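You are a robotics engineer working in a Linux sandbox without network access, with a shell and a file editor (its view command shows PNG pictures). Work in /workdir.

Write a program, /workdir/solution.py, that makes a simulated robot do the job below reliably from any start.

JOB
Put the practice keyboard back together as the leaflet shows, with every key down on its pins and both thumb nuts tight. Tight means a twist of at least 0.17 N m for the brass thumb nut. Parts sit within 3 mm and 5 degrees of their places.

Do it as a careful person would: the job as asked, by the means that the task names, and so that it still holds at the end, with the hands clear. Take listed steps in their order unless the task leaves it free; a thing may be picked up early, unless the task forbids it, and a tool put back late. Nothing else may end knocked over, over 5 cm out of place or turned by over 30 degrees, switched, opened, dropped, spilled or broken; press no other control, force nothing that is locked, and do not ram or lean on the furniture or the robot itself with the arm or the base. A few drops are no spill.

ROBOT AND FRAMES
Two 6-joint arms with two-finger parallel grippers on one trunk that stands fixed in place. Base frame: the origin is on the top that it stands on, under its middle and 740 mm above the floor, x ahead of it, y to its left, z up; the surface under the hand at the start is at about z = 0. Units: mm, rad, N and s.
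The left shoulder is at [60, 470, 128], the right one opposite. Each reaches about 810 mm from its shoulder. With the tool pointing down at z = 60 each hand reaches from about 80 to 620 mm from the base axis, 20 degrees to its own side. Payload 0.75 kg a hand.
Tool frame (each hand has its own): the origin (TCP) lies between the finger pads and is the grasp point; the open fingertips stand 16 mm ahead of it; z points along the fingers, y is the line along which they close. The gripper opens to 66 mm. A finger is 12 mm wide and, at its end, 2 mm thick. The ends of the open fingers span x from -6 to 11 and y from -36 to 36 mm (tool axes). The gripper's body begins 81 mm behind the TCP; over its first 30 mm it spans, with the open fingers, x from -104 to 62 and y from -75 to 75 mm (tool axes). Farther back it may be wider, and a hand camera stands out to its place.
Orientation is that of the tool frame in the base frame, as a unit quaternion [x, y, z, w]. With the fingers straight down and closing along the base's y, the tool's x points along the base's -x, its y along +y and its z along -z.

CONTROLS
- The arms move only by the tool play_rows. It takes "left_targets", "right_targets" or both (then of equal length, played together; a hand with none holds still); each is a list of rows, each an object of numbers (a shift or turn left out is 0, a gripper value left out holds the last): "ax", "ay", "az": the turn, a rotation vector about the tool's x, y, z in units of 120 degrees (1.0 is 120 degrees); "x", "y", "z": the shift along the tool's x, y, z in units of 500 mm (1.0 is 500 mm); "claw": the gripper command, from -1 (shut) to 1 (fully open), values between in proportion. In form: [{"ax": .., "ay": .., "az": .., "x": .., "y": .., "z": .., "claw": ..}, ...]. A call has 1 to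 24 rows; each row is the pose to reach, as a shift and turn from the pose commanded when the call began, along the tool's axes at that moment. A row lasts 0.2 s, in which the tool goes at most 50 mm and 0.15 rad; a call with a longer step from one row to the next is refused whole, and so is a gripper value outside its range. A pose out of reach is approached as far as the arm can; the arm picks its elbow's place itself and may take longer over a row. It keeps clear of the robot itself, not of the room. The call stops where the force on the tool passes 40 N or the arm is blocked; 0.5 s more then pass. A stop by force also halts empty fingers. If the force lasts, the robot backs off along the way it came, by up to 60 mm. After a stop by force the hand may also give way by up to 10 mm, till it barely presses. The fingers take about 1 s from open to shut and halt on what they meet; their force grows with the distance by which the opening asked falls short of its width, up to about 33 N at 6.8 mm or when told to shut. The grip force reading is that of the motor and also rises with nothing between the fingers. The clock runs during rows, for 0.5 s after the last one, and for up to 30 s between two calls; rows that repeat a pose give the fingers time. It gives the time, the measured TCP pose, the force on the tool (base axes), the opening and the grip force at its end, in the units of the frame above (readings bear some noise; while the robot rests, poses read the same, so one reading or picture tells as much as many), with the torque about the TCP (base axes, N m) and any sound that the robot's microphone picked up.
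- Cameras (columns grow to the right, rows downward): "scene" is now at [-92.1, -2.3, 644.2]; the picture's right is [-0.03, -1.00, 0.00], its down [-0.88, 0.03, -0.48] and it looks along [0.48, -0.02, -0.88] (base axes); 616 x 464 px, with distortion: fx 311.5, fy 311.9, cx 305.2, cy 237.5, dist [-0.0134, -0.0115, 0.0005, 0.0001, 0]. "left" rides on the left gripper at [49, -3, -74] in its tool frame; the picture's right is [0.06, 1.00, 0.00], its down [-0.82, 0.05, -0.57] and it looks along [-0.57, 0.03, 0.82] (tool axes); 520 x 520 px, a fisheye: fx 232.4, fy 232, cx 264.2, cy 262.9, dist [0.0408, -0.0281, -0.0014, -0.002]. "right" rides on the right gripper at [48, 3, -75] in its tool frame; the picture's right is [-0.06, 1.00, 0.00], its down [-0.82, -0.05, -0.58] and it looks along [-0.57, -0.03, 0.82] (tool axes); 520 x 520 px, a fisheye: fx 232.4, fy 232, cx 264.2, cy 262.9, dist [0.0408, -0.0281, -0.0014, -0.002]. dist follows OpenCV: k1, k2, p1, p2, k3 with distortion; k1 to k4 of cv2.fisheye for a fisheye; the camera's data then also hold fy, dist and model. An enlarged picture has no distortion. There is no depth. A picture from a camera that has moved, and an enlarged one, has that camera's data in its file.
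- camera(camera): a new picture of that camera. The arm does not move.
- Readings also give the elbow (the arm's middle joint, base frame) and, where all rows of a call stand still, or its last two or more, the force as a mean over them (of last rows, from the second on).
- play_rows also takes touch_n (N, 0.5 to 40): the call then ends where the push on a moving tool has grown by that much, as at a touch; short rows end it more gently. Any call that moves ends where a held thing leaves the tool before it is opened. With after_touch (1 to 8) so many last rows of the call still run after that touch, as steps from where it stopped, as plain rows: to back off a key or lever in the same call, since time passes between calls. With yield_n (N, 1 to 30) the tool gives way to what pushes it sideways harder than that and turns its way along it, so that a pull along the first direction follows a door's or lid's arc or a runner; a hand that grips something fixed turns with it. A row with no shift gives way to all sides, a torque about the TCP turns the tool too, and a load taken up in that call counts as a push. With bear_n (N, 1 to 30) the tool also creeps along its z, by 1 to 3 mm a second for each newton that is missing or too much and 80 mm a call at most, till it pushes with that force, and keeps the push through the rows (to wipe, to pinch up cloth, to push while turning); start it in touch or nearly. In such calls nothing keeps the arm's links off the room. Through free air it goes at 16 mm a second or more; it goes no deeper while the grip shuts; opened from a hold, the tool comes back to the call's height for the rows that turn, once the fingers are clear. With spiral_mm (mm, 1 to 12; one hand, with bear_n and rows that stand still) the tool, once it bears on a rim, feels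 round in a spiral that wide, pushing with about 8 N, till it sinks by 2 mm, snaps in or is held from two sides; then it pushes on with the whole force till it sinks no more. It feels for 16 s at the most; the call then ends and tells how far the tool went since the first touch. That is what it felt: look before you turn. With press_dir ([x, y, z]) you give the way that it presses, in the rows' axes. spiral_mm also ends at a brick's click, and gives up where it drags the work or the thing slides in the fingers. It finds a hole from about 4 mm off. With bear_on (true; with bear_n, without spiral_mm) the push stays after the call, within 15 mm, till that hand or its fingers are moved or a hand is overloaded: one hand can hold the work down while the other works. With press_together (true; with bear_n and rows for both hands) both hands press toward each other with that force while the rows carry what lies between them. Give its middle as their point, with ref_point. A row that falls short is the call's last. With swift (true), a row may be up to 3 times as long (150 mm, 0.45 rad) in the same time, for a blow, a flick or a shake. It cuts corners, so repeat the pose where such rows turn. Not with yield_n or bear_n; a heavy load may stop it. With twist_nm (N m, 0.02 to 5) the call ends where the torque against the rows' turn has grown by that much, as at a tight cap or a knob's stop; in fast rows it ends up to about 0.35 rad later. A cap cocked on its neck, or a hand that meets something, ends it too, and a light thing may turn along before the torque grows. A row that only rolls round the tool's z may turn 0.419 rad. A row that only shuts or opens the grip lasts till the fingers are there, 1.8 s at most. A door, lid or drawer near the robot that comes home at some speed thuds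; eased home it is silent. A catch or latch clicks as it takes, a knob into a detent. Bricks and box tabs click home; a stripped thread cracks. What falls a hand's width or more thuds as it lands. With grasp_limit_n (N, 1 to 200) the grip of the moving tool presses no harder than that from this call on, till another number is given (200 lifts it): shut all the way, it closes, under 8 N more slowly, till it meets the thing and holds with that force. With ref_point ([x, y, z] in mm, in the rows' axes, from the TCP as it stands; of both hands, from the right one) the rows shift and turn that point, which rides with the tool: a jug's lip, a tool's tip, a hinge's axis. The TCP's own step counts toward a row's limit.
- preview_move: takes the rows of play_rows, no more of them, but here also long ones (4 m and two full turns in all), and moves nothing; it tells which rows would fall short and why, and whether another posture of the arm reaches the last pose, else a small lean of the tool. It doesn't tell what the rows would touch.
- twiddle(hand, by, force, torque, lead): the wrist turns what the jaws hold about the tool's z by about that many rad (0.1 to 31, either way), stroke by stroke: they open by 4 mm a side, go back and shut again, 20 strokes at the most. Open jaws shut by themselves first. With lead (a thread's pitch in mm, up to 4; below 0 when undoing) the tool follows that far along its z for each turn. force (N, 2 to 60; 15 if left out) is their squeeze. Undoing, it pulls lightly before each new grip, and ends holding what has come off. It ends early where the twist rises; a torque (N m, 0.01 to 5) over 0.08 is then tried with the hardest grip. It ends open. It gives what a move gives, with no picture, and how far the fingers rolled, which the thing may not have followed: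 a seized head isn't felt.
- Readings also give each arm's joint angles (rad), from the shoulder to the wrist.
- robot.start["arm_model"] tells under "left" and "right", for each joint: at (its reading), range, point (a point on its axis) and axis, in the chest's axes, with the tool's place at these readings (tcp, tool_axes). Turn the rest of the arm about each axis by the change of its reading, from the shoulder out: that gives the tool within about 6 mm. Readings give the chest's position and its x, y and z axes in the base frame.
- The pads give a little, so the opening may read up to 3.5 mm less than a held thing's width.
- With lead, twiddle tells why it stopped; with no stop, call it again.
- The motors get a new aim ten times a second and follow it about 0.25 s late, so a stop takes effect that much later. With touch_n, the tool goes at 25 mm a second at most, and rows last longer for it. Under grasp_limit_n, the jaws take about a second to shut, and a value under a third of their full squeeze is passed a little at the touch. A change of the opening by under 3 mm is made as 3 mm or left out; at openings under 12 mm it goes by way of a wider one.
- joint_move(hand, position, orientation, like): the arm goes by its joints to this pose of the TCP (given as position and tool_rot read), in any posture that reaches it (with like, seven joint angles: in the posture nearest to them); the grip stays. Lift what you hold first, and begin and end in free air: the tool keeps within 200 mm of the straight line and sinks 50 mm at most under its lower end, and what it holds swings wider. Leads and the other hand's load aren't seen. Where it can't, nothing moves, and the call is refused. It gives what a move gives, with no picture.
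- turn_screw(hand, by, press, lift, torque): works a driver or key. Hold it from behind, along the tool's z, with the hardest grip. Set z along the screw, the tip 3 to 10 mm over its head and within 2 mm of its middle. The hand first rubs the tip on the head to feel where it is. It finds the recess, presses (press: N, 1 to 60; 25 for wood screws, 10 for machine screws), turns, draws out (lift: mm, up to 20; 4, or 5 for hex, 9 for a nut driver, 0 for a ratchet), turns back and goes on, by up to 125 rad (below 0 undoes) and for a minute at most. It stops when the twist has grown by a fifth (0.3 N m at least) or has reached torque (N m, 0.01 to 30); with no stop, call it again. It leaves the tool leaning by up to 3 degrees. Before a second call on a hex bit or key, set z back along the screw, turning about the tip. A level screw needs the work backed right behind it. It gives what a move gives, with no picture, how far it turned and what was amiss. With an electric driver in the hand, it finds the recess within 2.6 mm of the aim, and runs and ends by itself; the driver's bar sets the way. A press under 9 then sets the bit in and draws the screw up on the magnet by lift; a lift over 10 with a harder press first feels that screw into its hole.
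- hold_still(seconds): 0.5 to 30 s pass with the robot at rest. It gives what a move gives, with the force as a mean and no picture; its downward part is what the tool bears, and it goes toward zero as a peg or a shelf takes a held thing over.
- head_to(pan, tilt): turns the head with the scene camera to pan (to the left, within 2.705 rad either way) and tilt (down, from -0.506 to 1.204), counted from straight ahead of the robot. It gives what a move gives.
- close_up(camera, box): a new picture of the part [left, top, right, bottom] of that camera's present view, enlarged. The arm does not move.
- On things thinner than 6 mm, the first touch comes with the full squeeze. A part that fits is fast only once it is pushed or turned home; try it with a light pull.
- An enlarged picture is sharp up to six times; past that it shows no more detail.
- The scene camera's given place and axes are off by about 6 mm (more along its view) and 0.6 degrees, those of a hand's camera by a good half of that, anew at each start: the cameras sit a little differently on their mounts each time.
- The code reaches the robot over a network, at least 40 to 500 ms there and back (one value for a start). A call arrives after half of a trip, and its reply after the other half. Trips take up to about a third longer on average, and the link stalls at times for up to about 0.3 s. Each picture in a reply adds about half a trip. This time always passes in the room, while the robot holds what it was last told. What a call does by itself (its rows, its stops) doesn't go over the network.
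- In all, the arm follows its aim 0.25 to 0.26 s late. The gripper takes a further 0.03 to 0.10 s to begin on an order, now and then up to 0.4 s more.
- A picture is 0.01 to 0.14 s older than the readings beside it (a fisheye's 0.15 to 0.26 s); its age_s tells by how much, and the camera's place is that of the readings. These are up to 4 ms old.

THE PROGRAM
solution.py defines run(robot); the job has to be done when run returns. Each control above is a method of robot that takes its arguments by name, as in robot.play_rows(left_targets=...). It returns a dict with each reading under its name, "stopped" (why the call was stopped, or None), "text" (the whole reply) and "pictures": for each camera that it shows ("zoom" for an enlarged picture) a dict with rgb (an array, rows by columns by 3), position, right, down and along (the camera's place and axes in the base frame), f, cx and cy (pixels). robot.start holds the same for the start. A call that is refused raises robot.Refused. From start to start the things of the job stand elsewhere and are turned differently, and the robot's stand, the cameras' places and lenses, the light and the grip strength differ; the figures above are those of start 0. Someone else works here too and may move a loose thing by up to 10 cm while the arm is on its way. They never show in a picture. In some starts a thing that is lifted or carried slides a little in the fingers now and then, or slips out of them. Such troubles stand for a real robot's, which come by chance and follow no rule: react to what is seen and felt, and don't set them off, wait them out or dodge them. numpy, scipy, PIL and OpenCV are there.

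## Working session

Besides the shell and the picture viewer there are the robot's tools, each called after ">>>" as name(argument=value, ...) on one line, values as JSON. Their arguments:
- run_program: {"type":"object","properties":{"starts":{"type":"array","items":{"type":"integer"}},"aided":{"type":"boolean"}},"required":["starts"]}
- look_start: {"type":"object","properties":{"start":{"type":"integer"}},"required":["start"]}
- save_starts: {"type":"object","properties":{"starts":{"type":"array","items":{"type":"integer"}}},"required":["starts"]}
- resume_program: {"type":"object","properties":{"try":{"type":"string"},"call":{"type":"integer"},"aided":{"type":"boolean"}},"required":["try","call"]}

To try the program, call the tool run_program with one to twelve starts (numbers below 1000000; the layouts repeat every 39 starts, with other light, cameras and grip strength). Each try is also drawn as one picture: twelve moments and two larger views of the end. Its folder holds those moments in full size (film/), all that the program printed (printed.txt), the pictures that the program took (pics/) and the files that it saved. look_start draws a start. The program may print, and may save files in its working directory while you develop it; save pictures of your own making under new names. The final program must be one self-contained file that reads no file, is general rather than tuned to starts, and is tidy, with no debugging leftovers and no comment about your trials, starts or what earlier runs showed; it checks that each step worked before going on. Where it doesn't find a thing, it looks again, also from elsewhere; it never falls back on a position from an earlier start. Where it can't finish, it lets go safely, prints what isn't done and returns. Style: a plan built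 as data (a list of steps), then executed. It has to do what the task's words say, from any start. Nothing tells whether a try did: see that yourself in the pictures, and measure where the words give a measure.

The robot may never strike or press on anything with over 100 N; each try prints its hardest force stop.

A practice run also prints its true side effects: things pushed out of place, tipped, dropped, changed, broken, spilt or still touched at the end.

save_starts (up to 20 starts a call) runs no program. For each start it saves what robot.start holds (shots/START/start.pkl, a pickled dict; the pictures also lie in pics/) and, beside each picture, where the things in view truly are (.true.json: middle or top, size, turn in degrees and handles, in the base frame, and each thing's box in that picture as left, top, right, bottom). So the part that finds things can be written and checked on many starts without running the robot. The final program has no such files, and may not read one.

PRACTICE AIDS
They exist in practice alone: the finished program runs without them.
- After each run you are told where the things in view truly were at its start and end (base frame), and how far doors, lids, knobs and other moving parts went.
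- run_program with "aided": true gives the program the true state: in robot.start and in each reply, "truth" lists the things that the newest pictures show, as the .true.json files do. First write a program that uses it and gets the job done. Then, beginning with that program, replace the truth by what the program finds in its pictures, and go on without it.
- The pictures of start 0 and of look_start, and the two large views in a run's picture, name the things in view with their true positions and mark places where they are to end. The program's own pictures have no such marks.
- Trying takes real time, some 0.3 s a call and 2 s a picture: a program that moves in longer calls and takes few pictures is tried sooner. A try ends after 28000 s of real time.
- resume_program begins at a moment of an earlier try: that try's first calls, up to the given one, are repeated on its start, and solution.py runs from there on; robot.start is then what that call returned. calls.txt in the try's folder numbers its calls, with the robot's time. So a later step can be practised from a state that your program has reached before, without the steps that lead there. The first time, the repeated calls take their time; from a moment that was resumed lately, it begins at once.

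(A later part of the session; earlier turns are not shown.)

View /workdir/pics/end044_last.png

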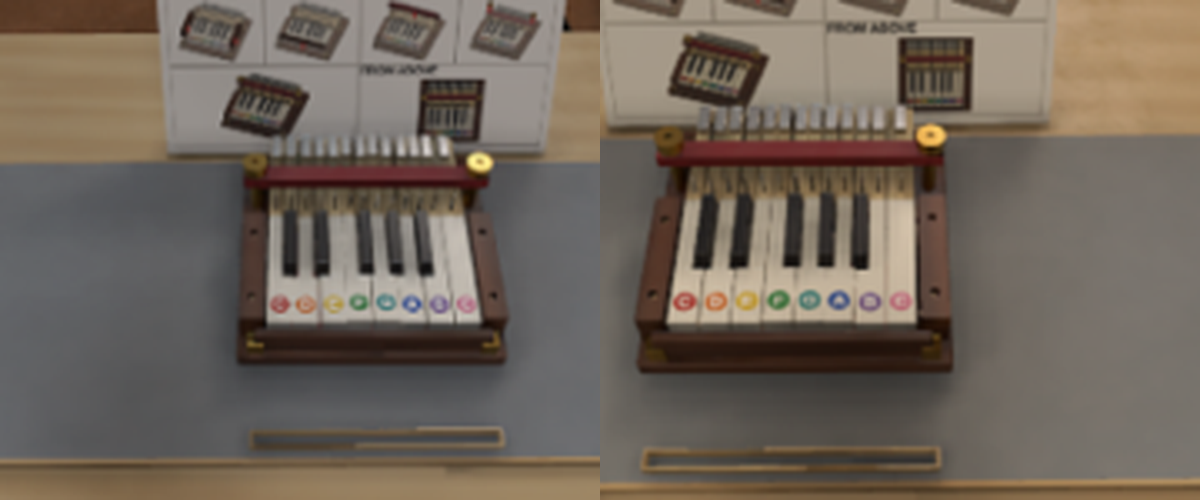

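```bash
cd /workdir; tail -34 runs/044_start504/calls.txt; cat dev/knee_test.py; sed -n '/def glide/,/^$/p;/def grip/,/^$/p;/def bear_down/,/^$/p;/def roll/,/^$/p' src/g_arm.py
```

```text
1291 2311.3 s play_rows
1292 2312.8 s play_rows
1293 2318.4 s play_rows
1294 2320.1 s play_rows
1295 2321.4 s play_rows
1296 2323.7 s play_rows
1297 2323.9 s camera
1298 2324.5 s close_up
1299 2326.9 s play_rows
1300 2328.8 s play_rows
1301 2330.6 s play_rows
1302 2332.1 s play_rows
1303 2333.8 s play_rows
1304 2335.5 s play_rows
1305 2336.4 s play_rows
1306 2338.9 s play_rows
1307 2339.8 s play_rows
1308 2341.1 s play_rows
1309 2342.1 s play_rows
1310 2343.0 s play_rows
1311 2343.9 s play_rows
1312 2344.8 s play_rows
1313 2345.8 s play_rows
1314 2346.7 s play_rows
1315 2348.2 s play_rows
1316 2349.9 s play_rows
1317 2352.2 s play_rows
1318 2354.8 s play_rows
1319 2356.9 s play_rows
1320 2357.1 s camera
1321 2357.8 s close_up
1322 2363.4 s play_rows
1323 2368.9 s play_rows
1324 2370.7 s play_rows
import numpy as np
def run(robot):
    r = robot.start
    side = min(('left', 'right'), key=lambda s: abs(r[s + '_finger_gap'] - 20) + (100 if r[s + '_grasp_force'] < 10 else 0))
    q0 = r[side + '_joint angles'][6]
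    print(side, 'tool', r[side + '_tool_rot'], 'q', r[side + '_joint angles'])
    def roll(a):
        p = robot.play_rows(**{side + '_targets': [{'az': a / np.radians(120)}, {'az': a / np.radians(120)}]})
        return p[side + '_wrist_torque'][2], round(p[side + '_joint angles'][6] - q0, 3), p[side + '_finger_gap'], p[side + '_grasp_force']
    def series(name, a, n):
        out = [roll(a) for _ in range(n)]
        print(name, ' '.join(f'{t:.2f}@{q:.3f}' for t, q, g, f in out), 'gap', out[0][2], out[-1][2], 'grip', out[0][3], out[-1][3])
    series('tighten', 0.01, 22)
    series('undo', -0.02, 32)
    series('tighten', 0.02, 34)
    series('undo', -0.02, 12)
    robot.play_rows(**{side + '_targets': [{'claw': 0.2}] * 4})
    series('free undo', -0.02, 8)
    series('free tighten', 0.02, 10)
    def glide(self, T, press=None):
        """Goes to T in a straight line; each joint that has to move first takes up its friction.

    def bear_down(self, force):
        """Stays where it is, and bears down with this force in N."""
        self.play([self._command(self.q) - force * self.chain.jacobian(self.q)[1][2] / STIFFNESS])

    def rolled(self):
        """How far the tool is told to turn about its z, the way that tightens a nut."""
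        return -self.chain.sign * self.aim[5]

    def roll(self, by, step, **options):
        """Turns the tool about its z in rows of up to this step; tells whether it was stopped on the way."""
        count = int(abs(by) / step) + 1
        for done in range(0, count, 24):
            angles = by / count * np.arange(1, min(24, count - done) + 1)
            if self._run([{'az': angle / np.radians(120)} for angle in angles.tolist()], **options):
                return True
            self.aim = self.aim - self.chain.sign * angles[-1] * np.eye(6)[5]
        return False

    def grip(self, gap):
        """Opens the fingers to this gap, or shuts them with all their force."""
        claw = float(np.clip(2 * gap / OPEN - 1, -1, 1))
        self._run([{'claw': claw}] * 3)
        log('  grip', self.side, round(gap, 1), self.gap, self.reply[self.side + '_grasp_force'], self.reply['stopped'])  # dbg
```

```bash
cd /workdir; cat > dev/knee_test2.py <<'E'
import numpy as np
def run(robot):
    r, side = robot.start, 'right'
    q0 = r[side + '_joint angles'][6]
    print(side, 'gap', r[side + '_finger_gap'], 'grip', r[side + '_grasp_force'], 'torque', r[side + '_wrist_torque'])
    def roll(a):
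        p = robot.play_rows(**{side + '_targets': [{'az': a / np.radians(120)}, {'az': a / np.radians(120)}]})
        return p[side + '_wrist_torque'][2], round(p[side + '_joint angles'][6] - q0, 3), p[side + '_finger_gap'], p[side + '_grasp_force']
    def series(name, a, n):
        out = [roll(a) for _ in range(n)]
        print(name, ' '.join(f'{t:.2f}@{q:.3f}' for t, q, g, f in out), 'gap', out[0][2], out[-1][2], 'grip', out[0][3], out[-1][3])
    series('undo', -0.02, 34)
    robot.play_rows(**{side + '_targets': [{'claw': 0.2}] * 4})
    series('free undo', -0.02, 8)
    series('free tighten', 0.02, 10)
E
cp dev/knee_test2.py solution.py
```

```text
(no output)
```

>>> resume_program(try="044_start504", call=1313)

```text
start 504: the program ran to its end; ended at 2405 s after 53 calls; force stops 0; side effects: kb cheek0 is still touched; picture: runs/045_start504/film.png
truly, at the start (base frame, mm): red-dot piano key middle [431.0, 342.0, 22.0], turned 180.0 degrees; orange-dot piano key middle [485.0, -182.0, 22.0], turned 0.0 degrees; yellow-dot piano key middle [327.0, -182.0, 22.0], turned 0.0 degrees; green-dot piano key middle [480.0, 342.0, 22.0], turned 180.0 degrees; teal-dot piano key middle [336.0, 342.0, 22.0], turned -180.0 degrees; blue-dot piano key middle [379.0, -182.0, 22.0], turned 0.0 degrees; purple-dot piano key middle [392.0, 342.0, 22.0], turned -180.0 degrees; pink-dot piano key middle [433.0, -182.0, 22.0], turned 0.0 degrees; black piano key middle [290.0, 317.0, 24.0], turned -180.0 degrees; black piano key middle [247.0, 317.0, 24.0], turned 180.0 degrees; black piano key middle [35.0, 251.0, 16.0], turned 24.0 degrees; black piano key middle [282.0, -157.0, 24.0], turned 0.0 degrees; black piano key middle [237.0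, -157.0, 24.0], turned 0.0 degrees; cheek block middle [440.0, 525.0, 24.0], turned -33.0 degrees; cheek block middle [528.0, -340.0, 24.0], turned 64.0 degrees; front slat middle [185.0, 80.0, 21.0], turned -90.0 degrees
truly, at the end (base frame, mm): red-dot piano key middle [385.0, 162.0, 54.0], turned -90.0 degrees; orange-dot piano key middle [385.0, 139.0, 54.0], turned -90.0 degrees; yellow-dot piano key middle [386.0, 115.0, 54.0], turned -90.0 degrees; green-dot piano key middle [386.0, 92.0, 54.0], turned -90.0 degrees; teal-dot piano key middle [386.0, 68.0, 54.0], turned -90.0 degrees; blue-dot piano key middle [386.0, 45.0, 54.0], turned -90.0 degrees; purple-dot piano key middle [384.0, 21.0, 54.0], turned -90.0 degrees; pink-dot piano key middle [384.0, -2.0, 54.0], turned -90.0 degrees; black piano key middle [410.0, 83.0, 56.0], turned -90.0 degrees; black piano key middle [410.0, 124.0, 56.0], turned -90.0 degrees; black piano key middle [409.0, 153.0, 56.0], turned -90.0 degrees; black piano key middle [409.0, 29.0, 56.0], turned -90.0 degrees; black piano key middle [410.0, 57.0, 56.0], turned -90.0 degrees; cheek block middle [335.0, 188.0, 45.0], turned 90.0 degrees; cheek block middle [336.0, -27.0, 45.0], turned 90.0 degrees; front slat middle [267.0, 81.0, 41.0], turned 90.0 degrees
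right gap 21.6 grip 21.3 torque [-0.09, -0.09, 0.4]
undo -0.03@0.001 -0.15@-0.011 -0.19@-0.030 -0.32@-0.046 -0.38@-0.061 -0.37@-0.088 -0.33@-0.100 -0.31@-0.124 -0.31@-0.150 -0.30@-0.168 -0.26@-0.184 -0.25@-0.208 -0.29@-0.224 -0.28@-0.248 -0.24@-0.262 -0.18@-0.290 -0.20@-0.311 -0.19@-0.328 -0.14@-0.353 -0.15@-0.370 -0.14@-0.390 -0.15@-0.407 -0.11@-0.435 -0.10@-0.452 -0.10@-0.472 -0.14@-0.491 -0.14@-0.512 -0.10@-0.533 -0.10@-0.552 -0.14@-0.571 -0.09@-0.587 -0.10@-0.620 -0.11@-0.636 -0.15@-0.653 gap 21.6 21.4 grip 21.9 21.3
free undo -0.06@-0.676 -0.08@-0.693 -0.07@-0.714 -0.11@-0.733 -0.07@-0.753 -0.06@-0.772 -0.08@-0.791 -0.05@-0.814 gap 39.4 39.4 grip 0.0 0.1
free tighten 0.06@-0.808 0.06@-0.784 0.06@-0.772 0.08@-0.751 0.07@-0.730 0.08@-0.709 0.06@-0.688 0.04@-0.665 0.08@-0.648 0.06@-0.627 gap 39.4 39.4 grip 0.0 0.1
```

```bash
cd /workdir; cp solution_final_043.py solution.py; cmp solution.py runs/044_start504/solution.py && echo restored
```

```text
restored
```

```bash
cd /workdir; cmp solution.py runs/043_start432/solution.py && cmp solution.py runs/044_start504/solution.py && echo "solution.py is the tested file"; python -c "import ast;ast.parse(open('solution.py').read())" && grep -nE '^(import|from) ' solution.py; cat runs/04[34]_*/printed.txt | sed -E 's/: stopped in row.*: the held thing left the tool.*/: left the tool/' | sort | uniq -c
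```

```text
solution.py is the tested file
7:from collections import namedtuple
8:from functools import cache, partial
9:from itertools import product
10:from operator import itemgetter
12:import cv2
13:import numpy as np
14:from scipy.linalg import block_diag, eigvalsh
15:from scipy.optimize import least_squares, linprog
16:from scipy.spatial.transform import Rotation
     24 The keyboard is together and both thumb nuts are tight.
      1 seating the black key C sharp: the left arm was stopped: left the tool
      1 seating the black key G sharp: the right arm was stopped: left the tool
      2 seating the left cheek: a pose is out of the reach of the right arm
      1 seating the red rail: the right arm was stopped: left the tool
      1 seating the white key A: the white key A stuck on the way down
      2 seating the white key B: the left arm was stopped: left the tool
      1 seating the white key B: the white key B stuck on the way down
      1 seating the white key C: the left arm was stopped: left the tool
      1 seating the white key D: the right arm was stopped: left the tool
      1 seating the white key F: the left arm was stopped: left the tool
      1 tightening the left thumb nut: the fingers lost the left thumb nut
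      1 tightening the left thumb nut: the hand doesn't get to the left thumb nut
      1 tightening the right thumb nut: the fingers lost the right thumb nut
      4 tightening the right thumb nut: the hand doesn't get to the right thumb nut
      1 tightening the right thumb nut: the right arm was stopped: left the tool
```

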